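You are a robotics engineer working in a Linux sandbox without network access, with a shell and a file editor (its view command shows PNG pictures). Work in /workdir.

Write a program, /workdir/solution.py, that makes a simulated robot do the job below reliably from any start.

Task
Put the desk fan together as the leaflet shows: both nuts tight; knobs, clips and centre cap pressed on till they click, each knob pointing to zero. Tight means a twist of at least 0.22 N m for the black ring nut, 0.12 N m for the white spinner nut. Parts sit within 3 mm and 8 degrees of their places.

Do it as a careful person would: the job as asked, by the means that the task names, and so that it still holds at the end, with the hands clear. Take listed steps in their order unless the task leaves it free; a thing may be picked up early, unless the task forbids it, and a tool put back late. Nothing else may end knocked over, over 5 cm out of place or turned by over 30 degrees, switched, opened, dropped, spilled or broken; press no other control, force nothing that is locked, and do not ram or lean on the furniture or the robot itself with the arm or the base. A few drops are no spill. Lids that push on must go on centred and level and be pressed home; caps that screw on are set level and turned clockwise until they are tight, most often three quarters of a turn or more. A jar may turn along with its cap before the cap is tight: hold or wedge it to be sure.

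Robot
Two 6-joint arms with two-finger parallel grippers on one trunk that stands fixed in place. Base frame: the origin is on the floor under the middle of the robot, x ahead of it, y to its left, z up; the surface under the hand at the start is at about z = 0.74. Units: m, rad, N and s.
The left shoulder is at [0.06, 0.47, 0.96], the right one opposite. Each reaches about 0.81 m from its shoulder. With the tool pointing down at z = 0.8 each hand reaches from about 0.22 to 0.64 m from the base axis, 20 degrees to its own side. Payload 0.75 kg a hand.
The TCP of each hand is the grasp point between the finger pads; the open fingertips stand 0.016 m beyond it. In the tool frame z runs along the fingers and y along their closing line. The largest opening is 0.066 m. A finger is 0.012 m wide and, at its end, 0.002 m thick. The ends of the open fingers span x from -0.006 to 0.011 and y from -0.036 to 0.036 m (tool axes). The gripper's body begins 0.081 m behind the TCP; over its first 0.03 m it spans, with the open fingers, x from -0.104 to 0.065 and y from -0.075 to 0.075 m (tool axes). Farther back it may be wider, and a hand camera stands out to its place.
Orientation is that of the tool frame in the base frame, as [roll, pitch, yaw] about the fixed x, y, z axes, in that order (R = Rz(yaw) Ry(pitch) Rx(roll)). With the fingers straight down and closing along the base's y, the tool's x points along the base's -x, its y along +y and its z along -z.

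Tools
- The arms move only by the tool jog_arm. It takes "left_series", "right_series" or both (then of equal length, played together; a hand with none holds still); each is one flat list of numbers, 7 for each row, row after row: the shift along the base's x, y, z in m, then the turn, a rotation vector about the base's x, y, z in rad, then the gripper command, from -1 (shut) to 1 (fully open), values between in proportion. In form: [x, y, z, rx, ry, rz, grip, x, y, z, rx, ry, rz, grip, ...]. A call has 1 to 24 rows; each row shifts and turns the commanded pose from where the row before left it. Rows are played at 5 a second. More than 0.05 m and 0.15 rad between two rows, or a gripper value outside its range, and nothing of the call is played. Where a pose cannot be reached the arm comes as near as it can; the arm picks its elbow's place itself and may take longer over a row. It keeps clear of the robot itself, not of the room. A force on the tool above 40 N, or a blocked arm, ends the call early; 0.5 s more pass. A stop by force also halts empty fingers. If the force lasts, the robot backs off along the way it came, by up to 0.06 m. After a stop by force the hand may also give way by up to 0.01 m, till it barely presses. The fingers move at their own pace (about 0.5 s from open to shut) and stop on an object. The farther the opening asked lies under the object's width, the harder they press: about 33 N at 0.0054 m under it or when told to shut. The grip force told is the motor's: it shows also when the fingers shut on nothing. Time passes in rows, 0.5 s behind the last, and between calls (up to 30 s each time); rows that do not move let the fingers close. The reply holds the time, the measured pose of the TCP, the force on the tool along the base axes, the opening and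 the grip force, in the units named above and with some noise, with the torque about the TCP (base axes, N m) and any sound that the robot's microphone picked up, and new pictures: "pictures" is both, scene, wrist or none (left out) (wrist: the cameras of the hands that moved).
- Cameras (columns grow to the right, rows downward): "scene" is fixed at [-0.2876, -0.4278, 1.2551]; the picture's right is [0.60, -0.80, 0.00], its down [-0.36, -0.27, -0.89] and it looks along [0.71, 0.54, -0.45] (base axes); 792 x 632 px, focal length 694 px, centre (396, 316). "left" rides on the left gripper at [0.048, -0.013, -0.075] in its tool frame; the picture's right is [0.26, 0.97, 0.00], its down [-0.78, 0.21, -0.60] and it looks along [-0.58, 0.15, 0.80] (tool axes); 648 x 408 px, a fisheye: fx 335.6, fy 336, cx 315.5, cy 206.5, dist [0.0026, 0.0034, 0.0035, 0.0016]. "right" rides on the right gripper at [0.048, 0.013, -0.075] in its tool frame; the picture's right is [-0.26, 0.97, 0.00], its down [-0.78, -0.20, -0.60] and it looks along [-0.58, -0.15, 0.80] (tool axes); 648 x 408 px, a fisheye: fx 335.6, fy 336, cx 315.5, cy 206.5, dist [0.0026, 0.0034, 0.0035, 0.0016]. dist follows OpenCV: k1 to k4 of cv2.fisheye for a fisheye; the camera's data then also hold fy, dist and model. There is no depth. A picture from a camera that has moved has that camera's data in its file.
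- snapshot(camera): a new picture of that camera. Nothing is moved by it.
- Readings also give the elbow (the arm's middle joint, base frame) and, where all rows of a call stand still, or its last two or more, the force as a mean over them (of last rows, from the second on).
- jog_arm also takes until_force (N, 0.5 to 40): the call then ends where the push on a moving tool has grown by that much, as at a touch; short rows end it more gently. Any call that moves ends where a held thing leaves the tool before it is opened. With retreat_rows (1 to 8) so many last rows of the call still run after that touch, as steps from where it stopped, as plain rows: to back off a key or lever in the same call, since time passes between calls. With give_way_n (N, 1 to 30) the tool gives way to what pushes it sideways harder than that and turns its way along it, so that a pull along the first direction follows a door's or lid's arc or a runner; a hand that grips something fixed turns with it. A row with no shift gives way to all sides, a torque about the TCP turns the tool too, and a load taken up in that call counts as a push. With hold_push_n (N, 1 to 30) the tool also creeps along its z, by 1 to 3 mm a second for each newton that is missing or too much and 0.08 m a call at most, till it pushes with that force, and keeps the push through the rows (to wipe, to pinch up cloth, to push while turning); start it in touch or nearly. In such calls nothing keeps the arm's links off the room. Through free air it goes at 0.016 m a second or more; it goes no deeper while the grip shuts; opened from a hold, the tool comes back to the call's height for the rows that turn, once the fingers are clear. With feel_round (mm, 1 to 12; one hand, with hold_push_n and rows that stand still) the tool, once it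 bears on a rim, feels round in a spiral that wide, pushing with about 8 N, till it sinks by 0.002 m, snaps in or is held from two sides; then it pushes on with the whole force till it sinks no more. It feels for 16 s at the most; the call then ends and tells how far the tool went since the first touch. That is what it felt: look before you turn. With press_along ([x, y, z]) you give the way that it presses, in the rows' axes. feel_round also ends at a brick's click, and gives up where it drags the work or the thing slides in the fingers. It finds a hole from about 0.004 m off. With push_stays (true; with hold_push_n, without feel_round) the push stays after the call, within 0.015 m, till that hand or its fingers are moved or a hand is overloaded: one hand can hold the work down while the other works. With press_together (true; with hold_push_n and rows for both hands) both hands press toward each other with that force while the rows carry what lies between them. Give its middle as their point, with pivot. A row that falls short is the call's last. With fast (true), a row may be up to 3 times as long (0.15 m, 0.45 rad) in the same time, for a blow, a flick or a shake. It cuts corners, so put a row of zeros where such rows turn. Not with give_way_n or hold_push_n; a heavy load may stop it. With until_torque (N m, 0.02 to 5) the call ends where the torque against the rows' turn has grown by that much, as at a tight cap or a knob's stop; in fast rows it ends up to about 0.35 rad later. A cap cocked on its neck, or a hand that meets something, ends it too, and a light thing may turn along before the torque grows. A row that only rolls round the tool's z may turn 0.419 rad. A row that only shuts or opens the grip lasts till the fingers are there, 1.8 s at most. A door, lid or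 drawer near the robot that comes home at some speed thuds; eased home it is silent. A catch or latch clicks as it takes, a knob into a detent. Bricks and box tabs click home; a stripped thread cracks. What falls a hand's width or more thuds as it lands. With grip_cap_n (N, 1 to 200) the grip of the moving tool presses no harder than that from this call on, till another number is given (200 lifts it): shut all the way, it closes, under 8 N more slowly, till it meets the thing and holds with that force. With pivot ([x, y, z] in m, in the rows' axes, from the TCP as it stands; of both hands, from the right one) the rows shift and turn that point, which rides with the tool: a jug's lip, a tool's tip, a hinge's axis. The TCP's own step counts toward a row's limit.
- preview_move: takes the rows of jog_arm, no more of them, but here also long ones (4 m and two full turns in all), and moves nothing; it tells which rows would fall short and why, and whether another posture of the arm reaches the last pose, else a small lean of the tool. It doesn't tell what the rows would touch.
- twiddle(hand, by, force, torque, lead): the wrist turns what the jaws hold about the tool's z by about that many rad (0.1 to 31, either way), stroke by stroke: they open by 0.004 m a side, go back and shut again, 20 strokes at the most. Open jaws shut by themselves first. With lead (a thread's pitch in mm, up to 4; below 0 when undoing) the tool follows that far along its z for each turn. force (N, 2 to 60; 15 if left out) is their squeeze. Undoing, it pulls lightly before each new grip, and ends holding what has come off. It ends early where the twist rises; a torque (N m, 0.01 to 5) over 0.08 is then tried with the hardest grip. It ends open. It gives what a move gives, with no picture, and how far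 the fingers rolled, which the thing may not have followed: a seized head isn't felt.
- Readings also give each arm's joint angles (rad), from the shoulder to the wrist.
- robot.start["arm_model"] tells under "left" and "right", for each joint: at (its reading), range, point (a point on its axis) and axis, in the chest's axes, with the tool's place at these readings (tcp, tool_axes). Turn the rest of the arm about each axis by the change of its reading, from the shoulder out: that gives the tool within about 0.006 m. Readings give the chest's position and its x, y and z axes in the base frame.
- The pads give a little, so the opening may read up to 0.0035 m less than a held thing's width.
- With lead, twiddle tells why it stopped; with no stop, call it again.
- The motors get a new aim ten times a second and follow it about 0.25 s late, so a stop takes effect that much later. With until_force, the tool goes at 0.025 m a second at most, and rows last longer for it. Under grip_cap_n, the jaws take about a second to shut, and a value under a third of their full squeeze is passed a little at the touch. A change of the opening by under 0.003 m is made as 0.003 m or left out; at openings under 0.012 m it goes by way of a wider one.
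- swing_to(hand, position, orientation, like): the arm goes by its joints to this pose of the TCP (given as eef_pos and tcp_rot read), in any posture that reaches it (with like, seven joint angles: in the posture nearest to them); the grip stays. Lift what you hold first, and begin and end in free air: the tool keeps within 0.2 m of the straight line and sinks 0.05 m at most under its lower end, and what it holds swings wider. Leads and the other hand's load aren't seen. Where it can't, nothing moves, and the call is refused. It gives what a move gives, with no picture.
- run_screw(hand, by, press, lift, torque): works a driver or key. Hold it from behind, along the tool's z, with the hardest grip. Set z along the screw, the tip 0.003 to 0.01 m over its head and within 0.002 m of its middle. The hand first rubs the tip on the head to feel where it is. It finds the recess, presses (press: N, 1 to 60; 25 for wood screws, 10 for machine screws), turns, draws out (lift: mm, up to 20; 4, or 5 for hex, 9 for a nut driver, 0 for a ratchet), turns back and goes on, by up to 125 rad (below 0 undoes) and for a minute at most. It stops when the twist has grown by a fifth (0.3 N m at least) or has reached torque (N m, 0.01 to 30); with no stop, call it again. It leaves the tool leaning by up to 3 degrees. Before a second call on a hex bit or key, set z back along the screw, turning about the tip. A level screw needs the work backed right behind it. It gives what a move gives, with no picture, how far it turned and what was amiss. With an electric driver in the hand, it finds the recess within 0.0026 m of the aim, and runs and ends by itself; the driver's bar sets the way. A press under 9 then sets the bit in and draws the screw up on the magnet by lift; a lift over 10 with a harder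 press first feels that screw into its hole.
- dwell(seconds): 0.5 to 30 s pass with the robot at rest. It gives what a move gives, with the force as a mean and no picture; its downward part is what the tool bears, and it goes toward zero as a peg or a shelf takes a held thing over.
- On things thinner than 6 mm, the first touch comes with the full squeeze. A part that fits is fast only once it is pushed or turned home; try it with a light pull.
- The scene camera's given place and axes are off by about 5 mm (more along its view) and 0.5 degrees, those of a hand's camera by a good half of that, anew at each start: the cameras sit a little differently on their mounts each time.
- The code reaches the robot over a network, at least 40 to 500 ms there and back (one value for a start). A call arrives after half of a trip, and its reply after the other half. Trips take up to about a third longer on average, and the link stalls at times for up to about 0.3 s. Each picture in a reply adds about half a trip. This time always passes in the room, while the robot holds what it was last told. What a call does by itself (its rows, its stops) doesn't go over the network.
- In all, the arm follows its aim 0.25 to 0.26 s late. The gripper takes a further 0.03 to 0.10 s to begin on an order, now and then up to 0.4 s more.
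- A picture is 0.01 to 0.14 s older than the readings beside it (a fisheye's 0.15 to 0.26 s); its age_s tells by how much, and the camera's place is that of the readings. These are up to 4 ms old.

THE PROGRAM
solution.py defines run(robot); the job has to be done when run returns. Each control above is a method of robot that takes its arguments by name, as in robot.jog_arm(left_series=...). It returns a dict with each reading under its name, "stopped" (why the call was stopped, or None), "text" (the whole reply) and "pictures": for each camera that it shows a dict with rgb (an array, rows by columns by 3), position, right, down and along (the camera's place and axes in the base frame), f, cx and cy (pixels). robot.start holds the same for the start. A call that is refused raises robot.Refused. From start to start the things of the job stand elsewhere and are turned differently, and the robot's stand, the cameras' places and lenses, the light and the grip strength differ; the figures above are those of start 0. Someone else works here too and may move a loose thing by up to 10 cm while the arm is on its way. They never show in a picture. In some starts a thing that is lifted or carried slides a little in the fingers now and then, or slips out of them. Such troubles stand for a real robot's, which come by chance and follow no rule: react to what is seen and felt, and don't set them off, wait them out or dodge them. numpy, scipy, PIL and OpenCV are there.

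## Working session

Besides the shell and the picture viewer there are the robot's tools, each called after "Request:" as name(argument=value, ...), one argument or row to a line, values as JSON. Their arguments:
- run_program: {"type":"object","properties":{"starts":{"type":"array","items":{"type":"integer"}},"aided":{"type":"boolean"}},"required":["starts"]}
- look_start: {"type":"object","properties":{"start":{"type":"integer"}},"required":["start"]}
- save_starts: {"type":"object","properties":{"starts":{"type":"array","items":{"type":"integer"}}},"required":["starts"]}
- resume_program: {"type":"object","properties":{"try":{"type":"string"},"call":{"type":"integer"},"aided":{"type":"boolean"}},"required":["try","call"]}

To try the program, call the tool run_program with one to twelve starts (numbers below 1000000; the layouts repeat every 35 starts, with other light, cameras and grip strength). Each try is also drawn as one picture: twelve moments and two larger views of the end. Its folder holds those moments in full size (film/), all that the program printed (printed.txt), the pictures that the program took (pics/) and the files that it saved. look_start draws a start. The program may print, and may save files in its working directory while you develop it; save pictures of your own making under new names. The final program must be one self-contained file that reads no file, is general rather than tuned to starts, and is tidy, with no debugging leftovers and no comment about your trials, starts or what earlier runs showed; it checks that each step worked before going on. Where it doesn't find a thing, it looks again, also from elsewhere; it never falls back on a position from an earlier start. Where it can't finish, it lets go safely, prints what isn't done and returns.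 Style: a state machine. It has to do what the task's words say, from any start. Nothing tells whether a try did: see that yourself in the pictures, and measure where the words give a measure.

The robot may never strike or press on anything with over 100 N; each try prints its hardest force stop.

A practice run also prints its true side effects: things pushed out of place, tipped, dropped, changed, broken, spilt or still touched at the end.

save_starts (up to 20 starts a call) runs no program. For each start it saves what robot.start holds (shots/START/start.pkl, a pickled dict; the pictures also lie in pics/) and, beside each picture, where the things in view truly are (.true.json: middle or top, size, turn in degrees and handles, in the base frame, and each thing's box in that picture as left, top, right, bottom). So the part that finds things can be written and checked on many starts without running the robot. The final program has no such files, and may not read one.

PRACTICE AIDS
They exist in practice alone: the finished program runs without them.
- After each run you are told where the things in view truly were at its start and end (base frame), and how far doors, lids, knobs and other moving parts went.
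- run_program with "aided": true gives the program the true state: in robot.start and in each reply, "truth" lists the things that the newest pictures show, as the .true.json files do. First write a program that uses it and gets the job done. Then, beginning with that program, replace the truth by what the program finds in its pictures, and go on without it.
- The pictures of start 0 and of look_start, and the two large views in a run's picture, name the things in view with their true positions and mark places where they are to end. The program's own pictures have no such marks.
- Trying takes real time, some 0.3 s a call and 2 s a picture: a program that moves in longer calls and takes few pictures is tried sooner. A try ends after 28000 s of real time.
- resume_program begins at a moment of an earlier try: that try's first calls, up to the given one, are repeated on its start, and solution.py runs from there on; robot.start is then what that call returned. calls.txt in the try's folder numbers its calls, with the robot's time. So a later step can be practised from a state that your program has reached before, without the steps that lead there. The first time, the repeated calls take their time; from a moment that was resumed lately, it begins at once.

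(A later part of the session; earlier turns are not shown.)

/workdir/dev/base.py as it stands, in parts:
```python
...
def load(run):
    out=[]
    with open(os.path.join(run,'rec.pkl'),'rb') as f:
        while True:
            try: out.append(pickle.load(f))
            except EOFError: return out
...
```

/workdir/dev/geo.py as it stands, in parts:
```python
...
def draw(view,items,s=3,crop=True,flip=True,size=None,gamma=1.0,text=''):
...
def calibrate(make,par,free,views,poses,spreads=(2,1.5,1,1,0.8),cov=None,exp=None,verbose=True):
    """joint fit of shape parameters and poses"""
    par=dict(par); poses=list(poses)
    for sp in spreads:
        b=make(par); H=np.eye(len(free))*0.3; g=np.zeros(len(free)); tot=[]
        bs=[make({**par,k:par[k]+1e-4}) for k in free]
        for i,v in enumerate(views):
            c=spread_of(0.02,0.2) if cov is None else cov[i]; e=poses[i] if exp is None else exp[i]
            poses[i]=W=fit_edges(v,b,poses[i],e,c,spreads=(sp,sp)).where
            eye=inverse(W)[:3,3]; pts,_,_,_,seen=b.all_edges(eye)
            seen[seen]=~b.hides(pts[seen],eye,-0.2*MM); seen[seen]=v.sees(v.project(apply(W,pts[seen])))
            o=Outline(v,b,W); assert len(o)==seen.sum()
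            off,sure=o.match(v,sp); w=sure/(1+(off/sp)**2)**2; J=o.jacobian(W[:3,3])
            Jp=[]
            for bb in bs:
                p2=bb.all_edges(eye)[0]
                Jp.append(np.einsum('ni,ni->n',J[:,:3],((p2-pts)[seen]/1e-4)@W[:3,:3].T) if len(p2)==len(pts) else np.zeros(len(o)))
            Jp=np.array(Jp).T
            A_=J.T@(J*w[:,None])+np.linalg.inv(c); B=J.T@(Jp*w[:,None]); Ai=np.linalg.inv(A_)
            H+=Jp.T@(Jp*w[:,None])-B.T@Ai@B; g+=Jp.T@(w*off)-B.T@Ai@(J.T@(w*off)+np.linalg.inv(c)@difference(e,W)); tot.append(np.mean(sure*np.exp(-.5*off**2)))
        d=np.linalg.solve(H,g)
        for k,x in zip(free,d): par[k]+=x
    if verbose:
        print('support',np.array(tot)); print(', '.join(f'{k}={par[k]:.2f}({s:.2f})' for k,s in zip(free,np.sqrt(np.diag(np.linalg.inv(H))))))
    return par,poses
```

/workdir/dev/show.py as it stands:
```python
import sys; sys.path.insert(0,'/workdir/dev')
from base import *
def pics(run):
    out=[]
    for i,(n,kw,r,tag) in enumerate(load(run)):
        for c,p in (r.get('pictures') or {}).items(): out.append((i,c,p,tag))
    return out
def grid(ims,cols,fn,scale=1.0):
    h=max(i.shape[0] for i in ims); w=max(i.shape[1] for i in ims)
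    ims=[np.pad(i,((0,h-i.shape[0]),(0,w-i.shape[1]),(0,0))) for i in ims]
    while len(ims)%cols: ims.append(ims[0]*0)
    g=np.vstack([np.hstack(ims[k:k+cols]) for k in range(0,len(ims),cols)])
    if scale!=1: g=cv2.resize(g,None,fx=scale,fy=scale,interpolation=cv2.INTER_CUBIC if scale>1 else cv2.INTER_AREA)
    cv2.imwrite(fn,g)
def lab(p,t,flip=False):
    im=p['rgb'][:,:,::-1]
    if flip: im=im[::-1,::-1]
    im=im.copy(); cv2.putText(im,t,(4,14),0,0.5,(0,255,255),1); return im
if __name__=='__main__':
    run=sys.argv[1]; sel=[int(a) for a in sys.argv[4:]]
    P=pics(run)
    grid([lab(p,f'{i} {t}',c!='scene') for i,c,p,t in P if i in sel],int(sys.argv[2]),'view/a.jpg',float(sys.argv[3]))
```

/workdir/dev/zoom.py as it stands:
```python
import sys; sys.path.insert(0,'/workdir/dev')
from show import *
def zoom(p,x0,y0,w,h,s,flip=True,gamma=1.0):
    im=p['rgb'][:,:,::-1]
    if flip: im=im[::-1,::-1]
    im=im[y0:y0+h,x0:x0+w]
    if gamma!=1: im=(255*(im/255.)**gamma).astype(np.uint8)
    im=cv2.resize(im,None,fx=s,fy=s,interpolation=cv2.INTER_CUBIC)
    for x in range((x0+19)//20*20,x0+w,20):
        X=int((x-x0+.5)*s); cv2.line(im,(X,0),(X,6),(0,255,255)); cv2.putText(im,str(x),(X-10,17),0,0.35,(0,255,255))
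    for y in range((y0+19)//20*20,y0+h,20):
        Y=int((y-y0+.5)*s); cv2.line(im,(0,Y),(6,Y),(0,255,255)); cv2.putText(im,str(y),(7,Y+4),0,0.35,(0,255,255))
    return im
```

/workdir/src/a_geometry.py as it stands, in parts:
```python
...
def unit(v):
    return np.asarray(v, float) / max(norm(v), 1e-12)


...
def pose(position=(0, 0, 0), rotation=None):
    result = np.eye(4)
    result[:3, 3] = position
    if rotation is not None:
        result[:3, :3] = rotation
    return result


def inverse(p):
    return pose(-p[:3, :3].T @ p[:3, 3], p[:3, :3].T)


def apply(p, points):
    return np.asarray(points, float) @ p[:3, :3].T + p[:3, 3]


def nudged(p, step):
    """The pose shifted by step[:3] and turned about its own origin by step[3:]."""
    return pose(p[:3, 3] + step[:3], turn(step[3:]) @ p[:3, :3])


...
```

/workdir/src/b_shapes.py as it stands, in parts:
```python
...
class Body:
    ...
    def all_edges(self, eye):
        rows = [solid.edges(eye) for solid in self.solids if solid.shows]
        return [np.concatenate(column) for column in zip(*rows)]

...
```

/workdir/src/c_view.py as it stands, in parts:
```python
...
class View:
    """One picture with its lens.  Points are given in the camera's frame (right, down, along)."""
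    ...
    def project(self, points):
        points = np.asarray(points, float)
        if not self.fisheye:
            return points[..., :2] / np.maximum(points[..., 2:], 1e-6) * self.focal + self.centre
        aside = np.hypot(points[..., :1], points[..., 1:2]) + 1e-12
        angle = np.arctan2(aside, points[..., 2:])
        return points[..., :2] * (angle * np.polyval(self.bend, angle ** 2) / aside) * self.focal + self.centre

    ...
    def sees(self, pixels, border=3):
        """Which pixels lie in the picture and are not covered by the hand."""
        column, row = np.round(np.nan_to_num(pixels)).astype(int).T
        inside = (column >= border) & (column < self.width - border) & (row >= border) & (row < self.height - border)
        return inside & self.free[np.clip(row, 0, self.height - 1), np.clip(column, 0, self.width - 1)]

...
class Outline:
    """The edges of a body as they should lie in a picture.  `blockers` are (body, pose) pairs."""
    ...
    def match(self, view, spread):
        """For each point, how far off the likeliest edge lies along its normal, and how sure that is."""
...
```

View /workdir/view/a.jpg

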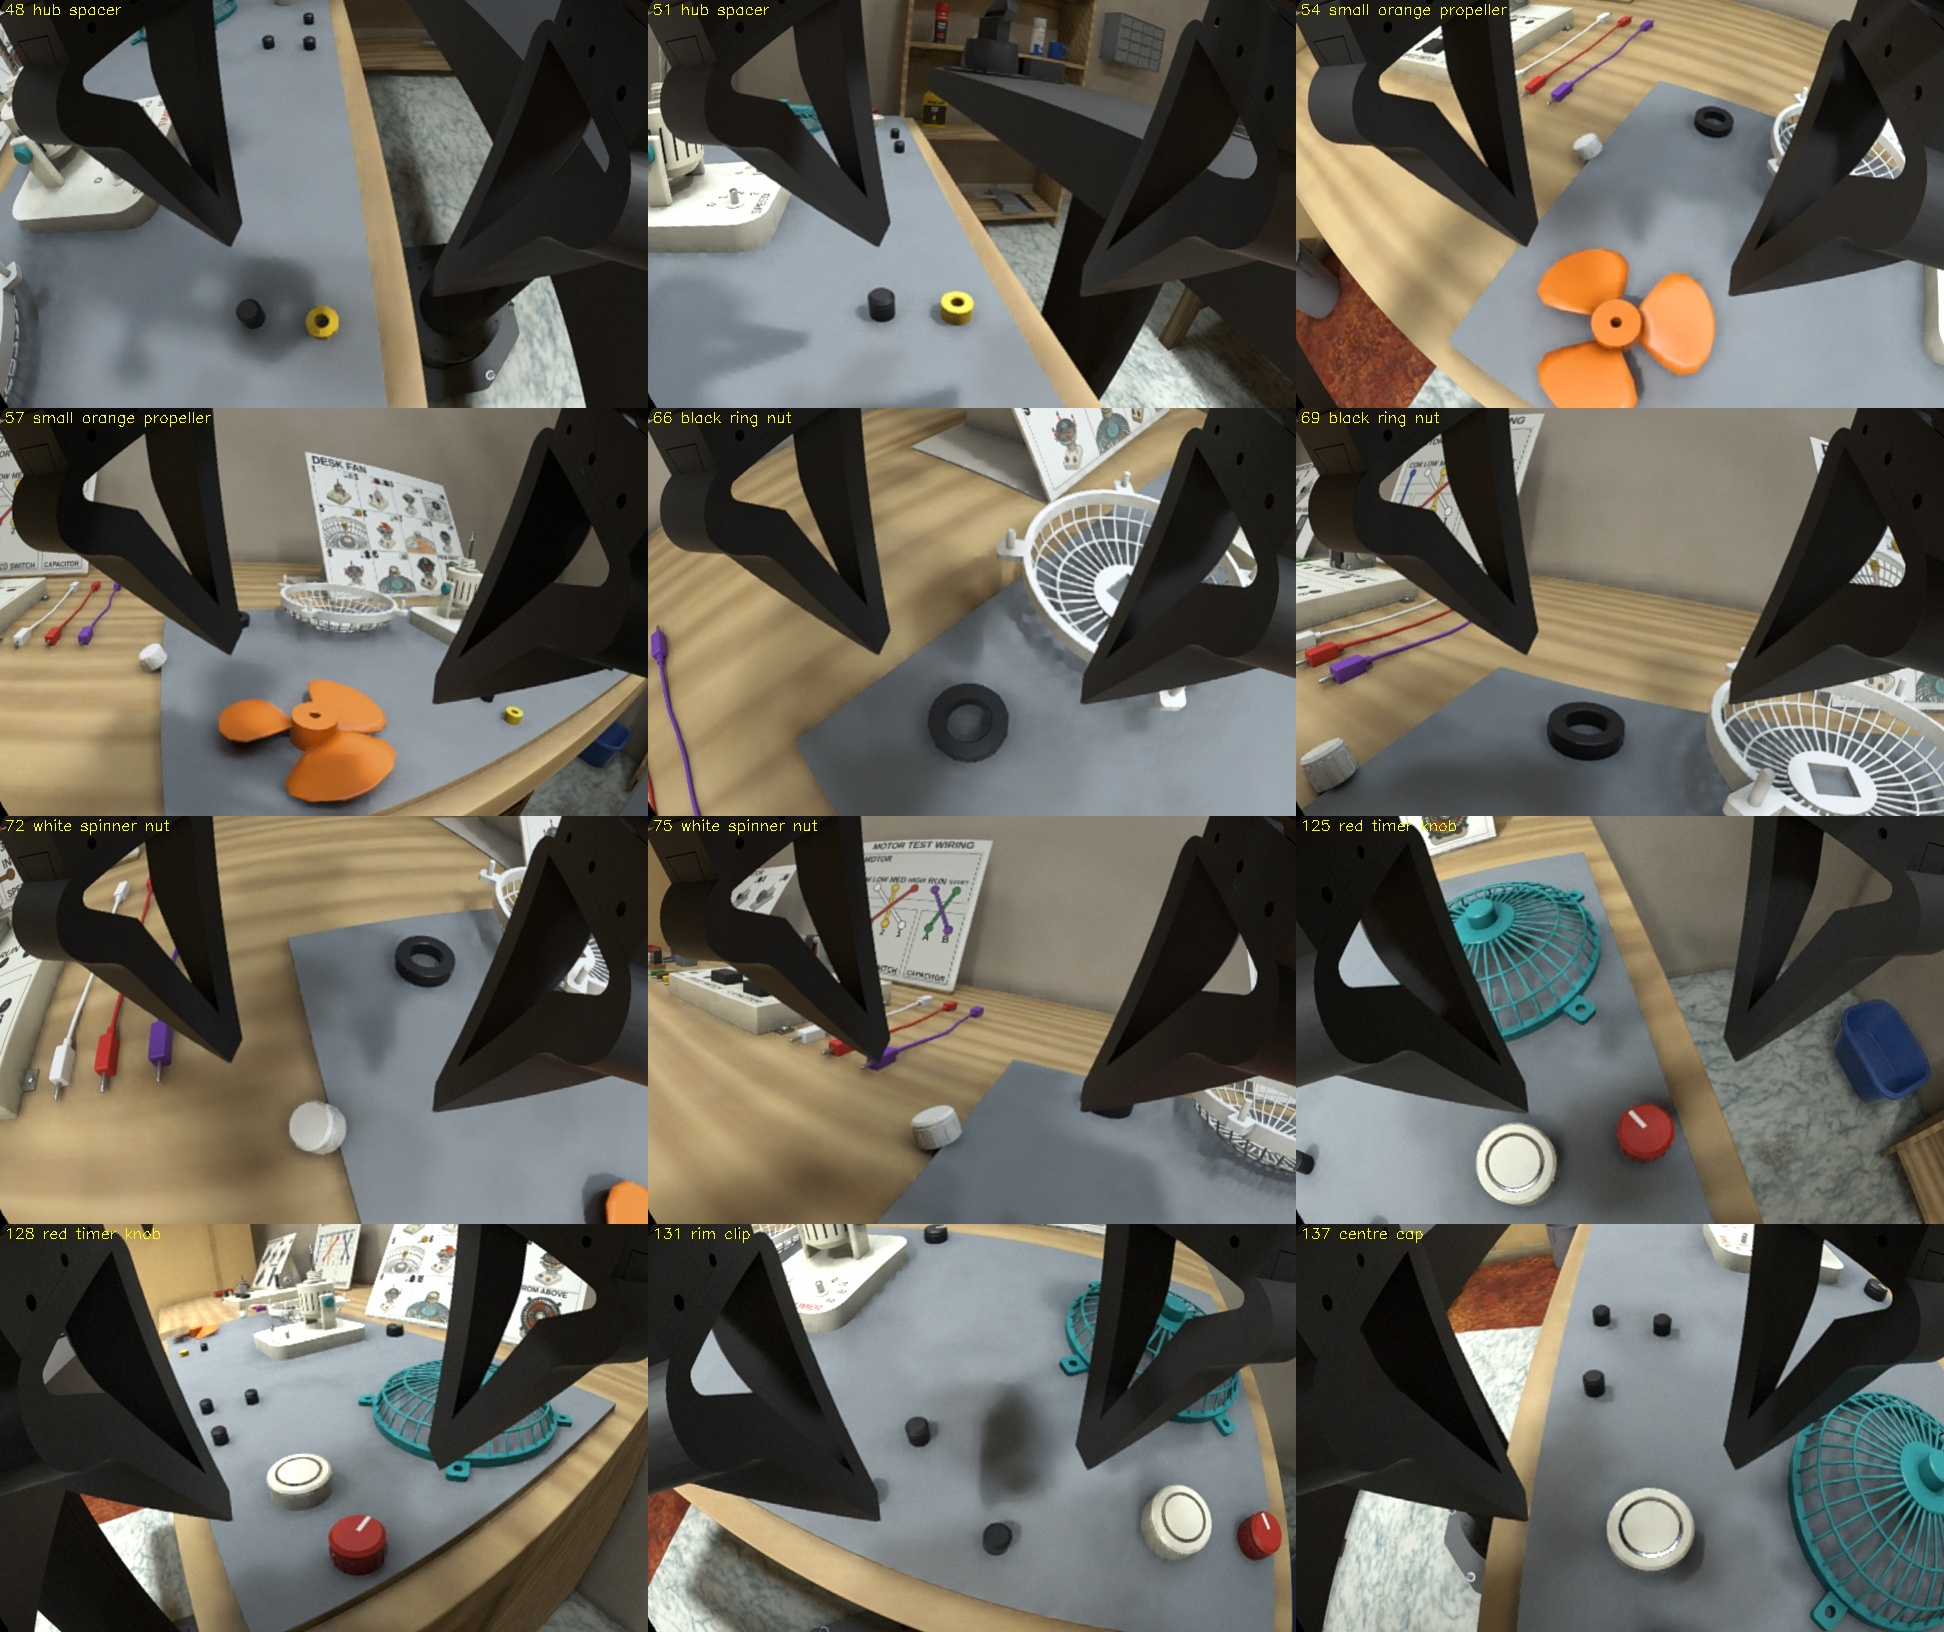

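```bash
cd /workdir
python3 - <<'E'
import sys; sys.path.insert(0,'dev')
from zoom import *
R=load('runs/007_start24')
ims=[]
for i in (4,6,7,9):
    p=R[i][2]['pictures']['left']; print(R[i][2]['left_finger_gap'])
    ims.append(zoom(p,0,0,648,330,1.5,gamma=0.5))
grid(ims,2,'view/a.jpg')
p=R[4][2]['pictures']['left']; print({k:v for k,v in p.items() if k!='rgb'})
for s in (7,14,28,24):
    R=load(f'runs/007_start{s}')
    for h in SIDE:
        r=R[0][2]; p=r['pictures'][h]; Rt=rot(r,h)
        print(s,h,np.round(Rt.T@(np.array(p['position'])-pos(r,h)),4),np.round(Rt.T@np.array(p['along']),4),np.round(Rt.T@np.array(p['right']),4),p['f'],p['fy'],p['cx'],p['cy'],p['dist'],p['rgb'].shape)
E
```

```text
0.0661
0.0331
0.0232
0.0
{'position': array([0.3495, 0.1912, 1.0018]), 'right': array([-0.2558,  0.9668, -0.0029]), 'down': array([0.7781, 0.2077, 0.5929]), 'along': array([ 0.5738,  0.1494, -0.8053]), 'f': 335.6, 'cx': 315.5, 'cy': 206.5, 'fy': 336.0, 'dist': array([0.0026, 0.0034, 0.0035, 0.0016]), 'model': 'fisheye', 'age_s': 0.18}
7 left [ 0.0493 -0.0136 -0.0734] [-0.5753  0.1536  0.8033] [ 2.570e-01  9.664e-01 -7.000e-04] 335.6 336.0 315.5 206.5 [0.0026 0.0034 0.0035 0.0016] (408, 648, 3)
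7 right [ 0.0487  0.0127 -0.0743] [-0.5758 -0.1522  0.8032] [-2.559e-01  9.666e-01 -3.000e-04] 335.6 336.0 315.5 206.5 [0.0026 0.0034 0.0035 0.0016] (408, 648, 3)
14 left [ 0.0497 -0.0136 -0.0727] [-0.5777  0.1539  0.8016] [ 0.2553  0.9668 -0.0016] 335.6 336.0 315.5 206.5 [0.0026 0.0034 0.0035 0.0016] (408, 648, 3)
14 right [ 0.049   0.0127 -0.0742] [-0.5765 -0.1512  0.803 ] [-0.2568  0.9665 -0.0023] 335.6 336.0 315.5 206.5 [0.0026 0.0034 0.0035 0.0016] (408, 648, 3)
28 left [ 0.049  -0.0138 -0.0735] [-0.5772  0.1508  0.8026] [2.536e-01 9.673e-01 6.000e-04] 335.6 336.0 315.5 206.5 [0.0026 0.0034 0.0035 0.0016] (408, 648, 3)
28 right [ 0.0487  0.0128 -0.0742] [-0.5771 -0.1545  0.8019] [-2.578e-01  9.662e-01  5.000e-04] 335.6 336.0 315.5 206.5 [0.0026 0.0034 0.0035 0.0016] (408, 648, 3)
24 left [ 0.047  -0.012  -0.0733] [-0.5755  0.152   0.8035] [2.565e-01 9.666e-01 8.000e-04] 335.6 336.0 315.5 206.5 [0.0026 0.0034 0.0035 0.0016] (408, 648, 3)
24 right [ 0.048   0.0127 -0.0744] [-0.5754 -0.1527  0.8035] [-0.2551  0.9669  0.0011] 335.6 336.0 315.5 206.5 [0.0026 0.0034 0.0035 0.0016] (408, 648, 3)
```

View /workdir/view/a.jpg

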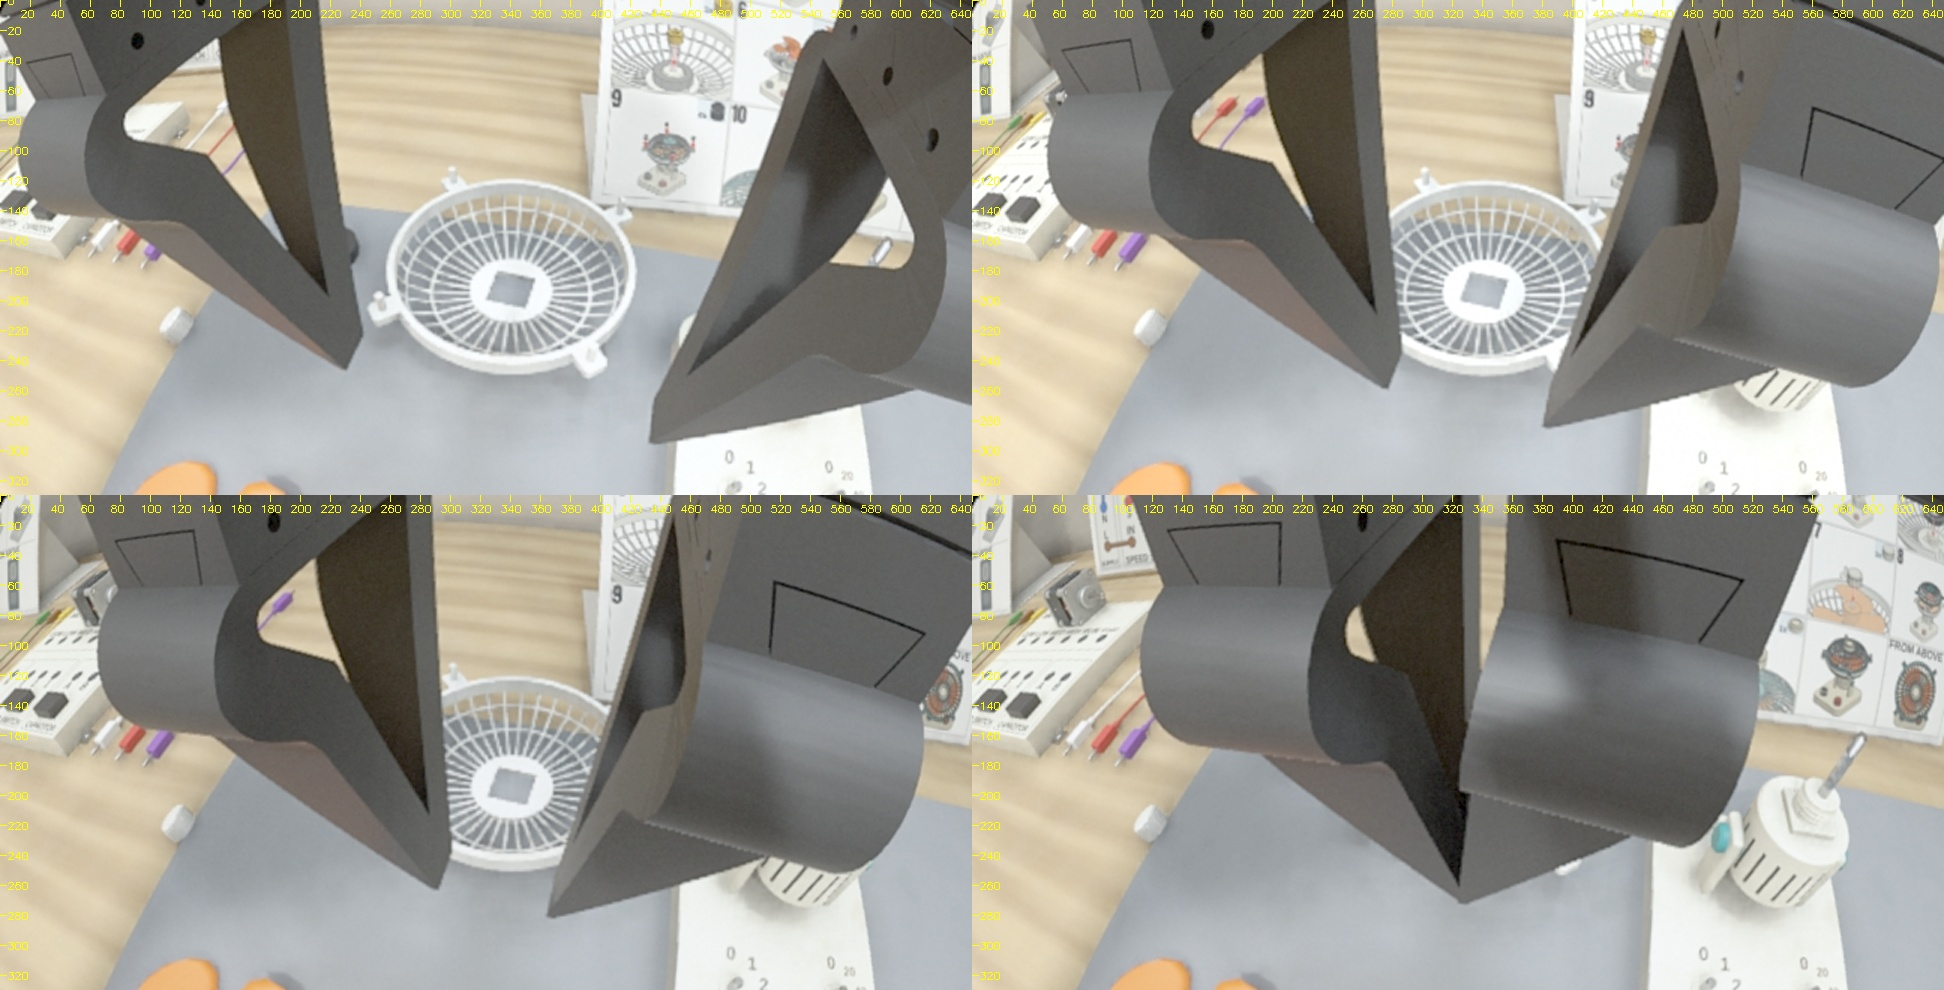

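```bash
cd /workdir && cat > dev/g_finger0.py <<'E'
from geo import *
R=load('runs/007_start24')
idx=(4,6,7,9)
def mount(r,h): return inverse(pose(pos(r,h),rot(r,h)))@View(r['pictures'][h]).pose
for i in idx: print(mount(R[i][2],'left')[:3,3]*1e3)
picks={'tipnear':([(231,246),(277,258),(292,262),(326,271)],[(433,294),(382,284),(365,281),(329,271)]),
 'tipfar':([(241,222),(285,235),(300,239),None],[(436,270),None,None,None]),
 'outer':([(70,144),(120,157),(141,162),(196,174)],[(608,261),(533,246),(508,241),(440,227)]),
 'kink':([(120,147),(186,160),(210,165),(280,180)],[(547,236),(448,217),(415,212),None]),
 'bulge_in':([(57,105),(119,115),(143,120),(225,125)],[(630,180),(512,150),(467,140),None]),
 'bulge_out':([(10,100),(50,103),(65,105),(112,108)],[None,(643,180),(614,165),(525,140)]),
 'bulge_low_out':([(40,137),(85,148),(100,153),(155,167)],[None,(590,257),(557,251),(478,233)]),
 'bulge_top_in':([(72,63),(134,60),(160,59),(240,60)],[None,(513,110),(470,102),(355,78)]),
 'bulge_top_out':([(22,68),(66,63),(82,62),(135,60)],[None,(640,147),(612,140),(523,110)]),
 'hole':([(92,41),(157,20),(182,18),(260,17)],[None,None,None,None]),
 'window_tip':([(219,196),(269,207),(285,212),None],[(459,249),(403,232),None,None]),
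 'faredge':([(213,0),(267,0),(285,0),(339,0)],[None]*4),
}
for k,(L,Rr) in picks.items():
    def res(x):
        o=[]
        for side,pp in((1,L),(-1,Rr)):
            for i,p in zip(idx,pp):
                if p is None: continue
                r=R[i][2]; v=View(r['pictures']['left']) if i not in V else V[i]; V[i]=v
                P=np.array([x[0],side*(x[1]+r['left_finger_gap']*500),x[2]])*MM
                o.append(v.project(apply(inverse(M),P))-(np.array([647,407])-p))
        return np.concatenate(o)
    V={}; M=mount(R[4][2],'left')
    s=least_squares(res,[0,0,-10.]); print(k,s.x,np.abs(s.fun).max())
E
python3 dev/g_finger0.py
```

```text
[ 46.839 -12.391 -73.162]
[ 46.766 -12.363 -73.152]
[ 46.851 -12.418 -73.152]
[ 47.02  -12.316 -73.27 ]
tipnear [ 4.808  0.522 23.126] 1.0016983786672427
tipfar [-3.735  0.385 22.164] 1.7742575719737488
outer [ 18.144  20.829 -32.485] 7.868134461992838
kink [ 16.754   5.348 -33.522] 8.782418845292057
bulge_in [ 21.352   7.663 -50.366] 17.857904566246532
bulge_out [ 21.719  24.926 -52.369] 17.907562109299192
bulge_low_out [ 21.926  25.748 -37.961] 11.437512962173514
bulge_top_in [ 16.629   7.315 -53.832] 5.243008873979875
bulge_top_out [ 16.441  25.522 -53.97 ] 7.348738997584178
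hole [ 11.08    6.266 -56.959] 11.50686101263068
window_tip [-2.114  2.65   4.561] 3.9903302855695983
faredge [-26.283   5.896 -46.137] 3.007667398817034
```

```bash
cd /workdir && cat >> dev/g_finger0.py <<'E'
print('joint')
keys=['tipnear','tipfar','outer','kink','bulge_top_in','bulge_top_out','hole','window_tip']
def res(x):
    M2=nudged(M,np.r_[x[:3]*MM,x[3:6]*DEG]); o=[x[3:6]/0.5]
    for j,k in enumerate(keys):
        L,Rr=picks[k]; q=x[6+3*j:9+3*j]
        for side,pp in((1,L),(-1,Rr)):
            for i,p in zip(idx,pp):
                if p is None: continue
                r=R[i][2]; v=V[i]
                P=np.array([q[0],side*(q[1]+r['left_finger_gap']*500),q[2]])*MM
                o.append(v.project(apply(inverse(M2),P))-(np.array([647,407])-p))
    o.append([(x[6]+x[9])*10,(x[8]+x[11]-32)*10])
    return np.concatenate(o)
s=least_squares(res,np.r_[np.zeros(6),np.tile([0,0,-10.],len(keys))],loss='soft_l1'); print(s.x[:6]); print(dict(zip(keys,s.x[6:].reshape(-1,3)))); print(s.fun)
E
python3 dev/g_finger0.py | sed -n '/joint/,$p'
```

```text
joint
[-0.91   1.059 -5.796  0.298 -0.     0.315]
{'tipnear': array([ 4.361,  0.293, 16.159]), 'tipfar': array([-4.361,  0.277, 15.841]), 'outer': array([ 17.971,  19.866, -39.304]), 'kink': array([ 16.735,   4.677, -40.626]), 'bulge_top_in': array([ 17.045,   6.477, -60.467]), 'bulge_top_out': array([ 16.474,  24.292, -60.278]), 'hole': array([  9.692,   7.155, -62.878]), 'window_tip': array([-2.311,  2.445, -2.043])}
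[ 0.596 -0.     0.629  0.178 -0.007  0.032 -0.547  0.323 -0.342 -1.319 -0.139 -0.292  0.007  0.413  0.541 -0.848  0.981 -0.156 -0.577  0.425 -2.101 -0.584 -0.306  0.138  0.26  -0.41   1.322 -4.671
 -3.804 -3.348 -1.354 -0.364 -0.249  4.789  1.005 -5.122 -1.366 -2.901 -0.225 -0.215  0.586  3.954  1.795  0.389 -1.014  0.132 -1.004 -0.252 -0.856  4.039  0.882  0.731 -0.489  0.054  1.913 -0.
  3.945  5.286  0.488  0.063 -0.152 -0.891 -1.174 -0.284 -3.425 -0.832 -0.742  1.102  3.002 -0.917  1.476 -0.404  2.845  0.683  1.297  0.057  1.266  4.358  0.884  1.635 -4.075  3.177  0.113 -0.171
 -1.934  3.064 13.951 -0.409  0.187 -1.935 -0.295  0.745 -0.832  0.015  0.257 -0.333 -0.422 -0.651  0.864 -1.599  0.207  0.304 -4.769  0.    -0.   ]
```

```bash
cd /workdir && cat > dev/g_finger.py <<'E'
from geo import *
def mount(r,h): return inverse(pose(pos(r,h),rot(r,h)))@View(r['pictures'][h]).pose
class Wire:
    solid=False; shows='x'
    def __init__(s,a,b,outward,look,count,lo=0.,hi=1.):
        t=lo+(hi-lo)*(np.arange(count)+.5)/count; a=np.array(a)*MM; b=np.array(b)*MM
        s.rows=(a+t[:,None]*(b-a),np.tile(unit(b-a),(count,1)),np.tile(np.array(outward,float),(count,1)),np.full(count,look),np.ones(count,bool))
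    def edges(s,eye): return s.rows
def fingers(p,gap,h):
    S=[]
    for side in(1,-1):
        P=lambda x,y,z:(x,side*(y+gap*500),z)
        inside=gap*500+0>-side*SIDE[h]*13+8   # camera on the inner side of this finger
        S.append(Wire(P(p['xn'],p['yo'],16),P(p['ox'],p['oy'],-30),(0,side,0.3),DARK,30,0.03,1))
        if inside:
            S.append(Wire(P(p['xf'],p['yi'],16),P(p['fx'],p['fy'],-20),(-1,0,0),DARK,30,0.03,1))
            if gap>0.02: S.append(Wire(P(p['xf'],p['yi'],16),P(p['xn'],p['yi'],16),(0,0,1),DARK,10,0.1,.9))
    return Body(S)
par=dict(xn=4.5,xf=-4.5,yo=0.8,yi=0.2,ox=15.7,oy=16.6,fx=-16,fy=3)
sets=[]
for s in(7,14,28,24):
    R=load(f'runs/007_start{s}')
    for h in SIDE:
        rs=[r for n,kw,r,t in R if t=='fingers' and h in (r.get('pictures') or {})]
        sets.append((s,h,[(View(r['pictures'][h]),r[h+'_finger_gap']) for r in rs],mount(rs[0],h)))
free=list(par)
offs=np.zeros((len(sets),6)); offs[:,2]=-0.005
def lin(par,k,sp):
    s,h,vs,M=sets[k]; rows=[]
    for v,gap in vs:
        W=inverse(nudged(M,offs[k])); b=fingers(par,gap,h); o=Outline(v,b,W); off,sure=o.match(v,sp); w=sure/(1+(off/sp)**2)**2
        pts=b.all_edges(np.zeros(3))[0]; seen=v.sees(v.project(apply(W,pts)))
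        def moved(b2,W2): return np.einsum('ni,ni->n',v.project(apply(W2,b2.all_edges(np.zeros(3))[0][seen]))-o.pixels,o.normals)
        Jp=np.array([moved(fingers({**par,q:par[q]+1e-3},gap,h),W)/1e-3 for q in free]).T
        Jm=np.array([moved(b,inverse(nudged(M,offs[k]+1e-6*e)))/1e-6 for e in np.eye(6)]).T
        rows.append((off,w,Jp,Jm))
    return [np.concatenate(c) for c in zip(*rows)]
for sp in(12,10,8,6,4,3,2,1.5,1,1,.7,.7):
    n=len(free); H=np.zeros((n+6*len(sets),)*2); g=np.zeros(len(H)); H[:n,:n]=np.eye(n)*(0.2 if sp<5 else 300); rms=[]
    for k in range(len(sets)):
        off,w,Jp,Jm=lin(par,k,sp); J=np.zeros((len(off),len(H))); J[:,:n]=Jp; J[:,n+6*k:n+6*k+6]=Jm; w=w/max(1,sp)**2
        H+=J.T@(J*w[:,None]); g+=J.T@(w*off); Pi=np.diag(1/np.r_[[.003]*3,[.3*DEG]*3]**2); sl=slice(n+6*k,n+6*k+6); H[sl,sl]+=Pi; g[sl]-=Pi@offs[k]; rms.append(np.sqrt((w*off**2).sum()/w.sum()))
    a=np.zeros(len(H)); a[0]=a[1]=100; H+=np.outer(a,a); g-=a*100*(par['xn']+par['xf'])
    d=np.linalg.solve(H,g)
    for q,x in zip(free,d): par[q]+=x
    offs+=d[n:].reshape(-1,6)
print(par,np.array(rms)); 
for k,(s,h,vs,M) in enumerate(sets): print(s,h,offs[k,:3]*1e3,offs[k,3:]/DEG,'true',(M[:3,3]+offs[k,:3])*1e3)
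grid([draw(v,[(fingers(par,gap,sets[k][1]),inverse(nudged(sets[k][3],offs[k])))],size=640,gamma=.6) for k in(0,5) for v,gap in sets[k][2][0:6:2]],3,'view/a.jpg')
E
python3 dev/g_finger.py
```

```text
{'xn': np.float64(4.820688660178219), 'xf': np.float64(-4.820499225169074), 'yo': np.float64(2.1599933301207486), 'yi': np.float64(-0.09215384884209685), 'ox': np.float64(14.176148027188342), 'oy': np.float64(21.85808329149803), 'fx': np.float64(-17.80311479172159), 'fy': np.float64(3.525046972968724)} [0.195 0.214 0.289 0.198 0.204 0.232 0.212 0.22 ]
7 left [-6.584  1.246  3.433] [-0.123  0.074 -0.354] true [ 42.313 -11.877 -69.647]
7 right [-6.24  -1.633  3.666] [-0.178 -0.075  0.047] true [ 42.349  11.053 -70.8  ]
14 left [-5.805  0.051  9.19 ] [-0.223 -0.265  0.421] true [ 43.533 -13.368 -63.877]
14 right [-6.036 -1.115 -0.691] [ 0.129 -0.024  0.13 ] true [ 42.753  11.925 -74.884]
28 left [-1.778  2.014 -2.388] [-0.13   0.131 -0.077] true [ 47.094 -11.878 -75.586]
28 right [-3.439 -2.728  2.991] [-0.114 -0.039  0.215] true [ 45.212  10.104 -71.475]
24 left [-0.507 -0.316 -5.246] [-0.273 -0.114  0.098] true [ 46.332 -12.707 -78.409]
24 right [-3.437  0.741 -0.965] [ 0.245 -0.136  0.096] true [ 44.558  13.77  -75.241]
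```

View /workdir/view/a.jpg

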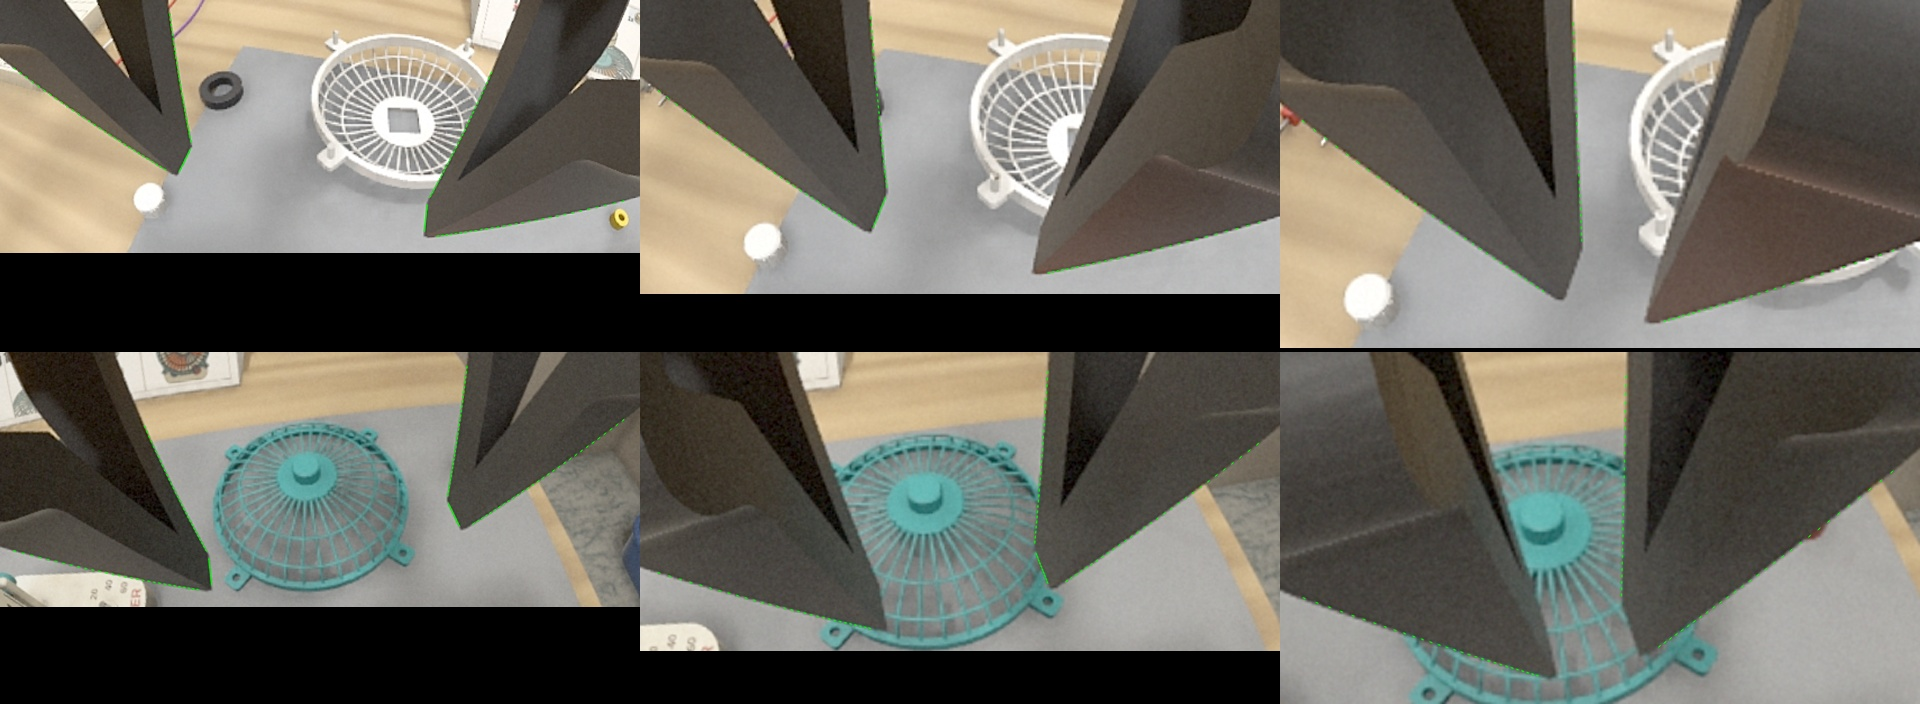

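```bash
cd /workdir && python3 - <<'E'
import sys; sys.path.insert(0,'dev')
from zoom import *
R=load('runs/007_start24')
grid([lab(R[i][2]['pictures'][h],f'{i}',True) for h,ii in (('left',[13, 15, 17, 20, 22, 25, 28, 31, 33]),('right',[88, 90, 93])) for i in ii],3,'view/a.jpg',1.0)
E
```

```text
(no output)
```

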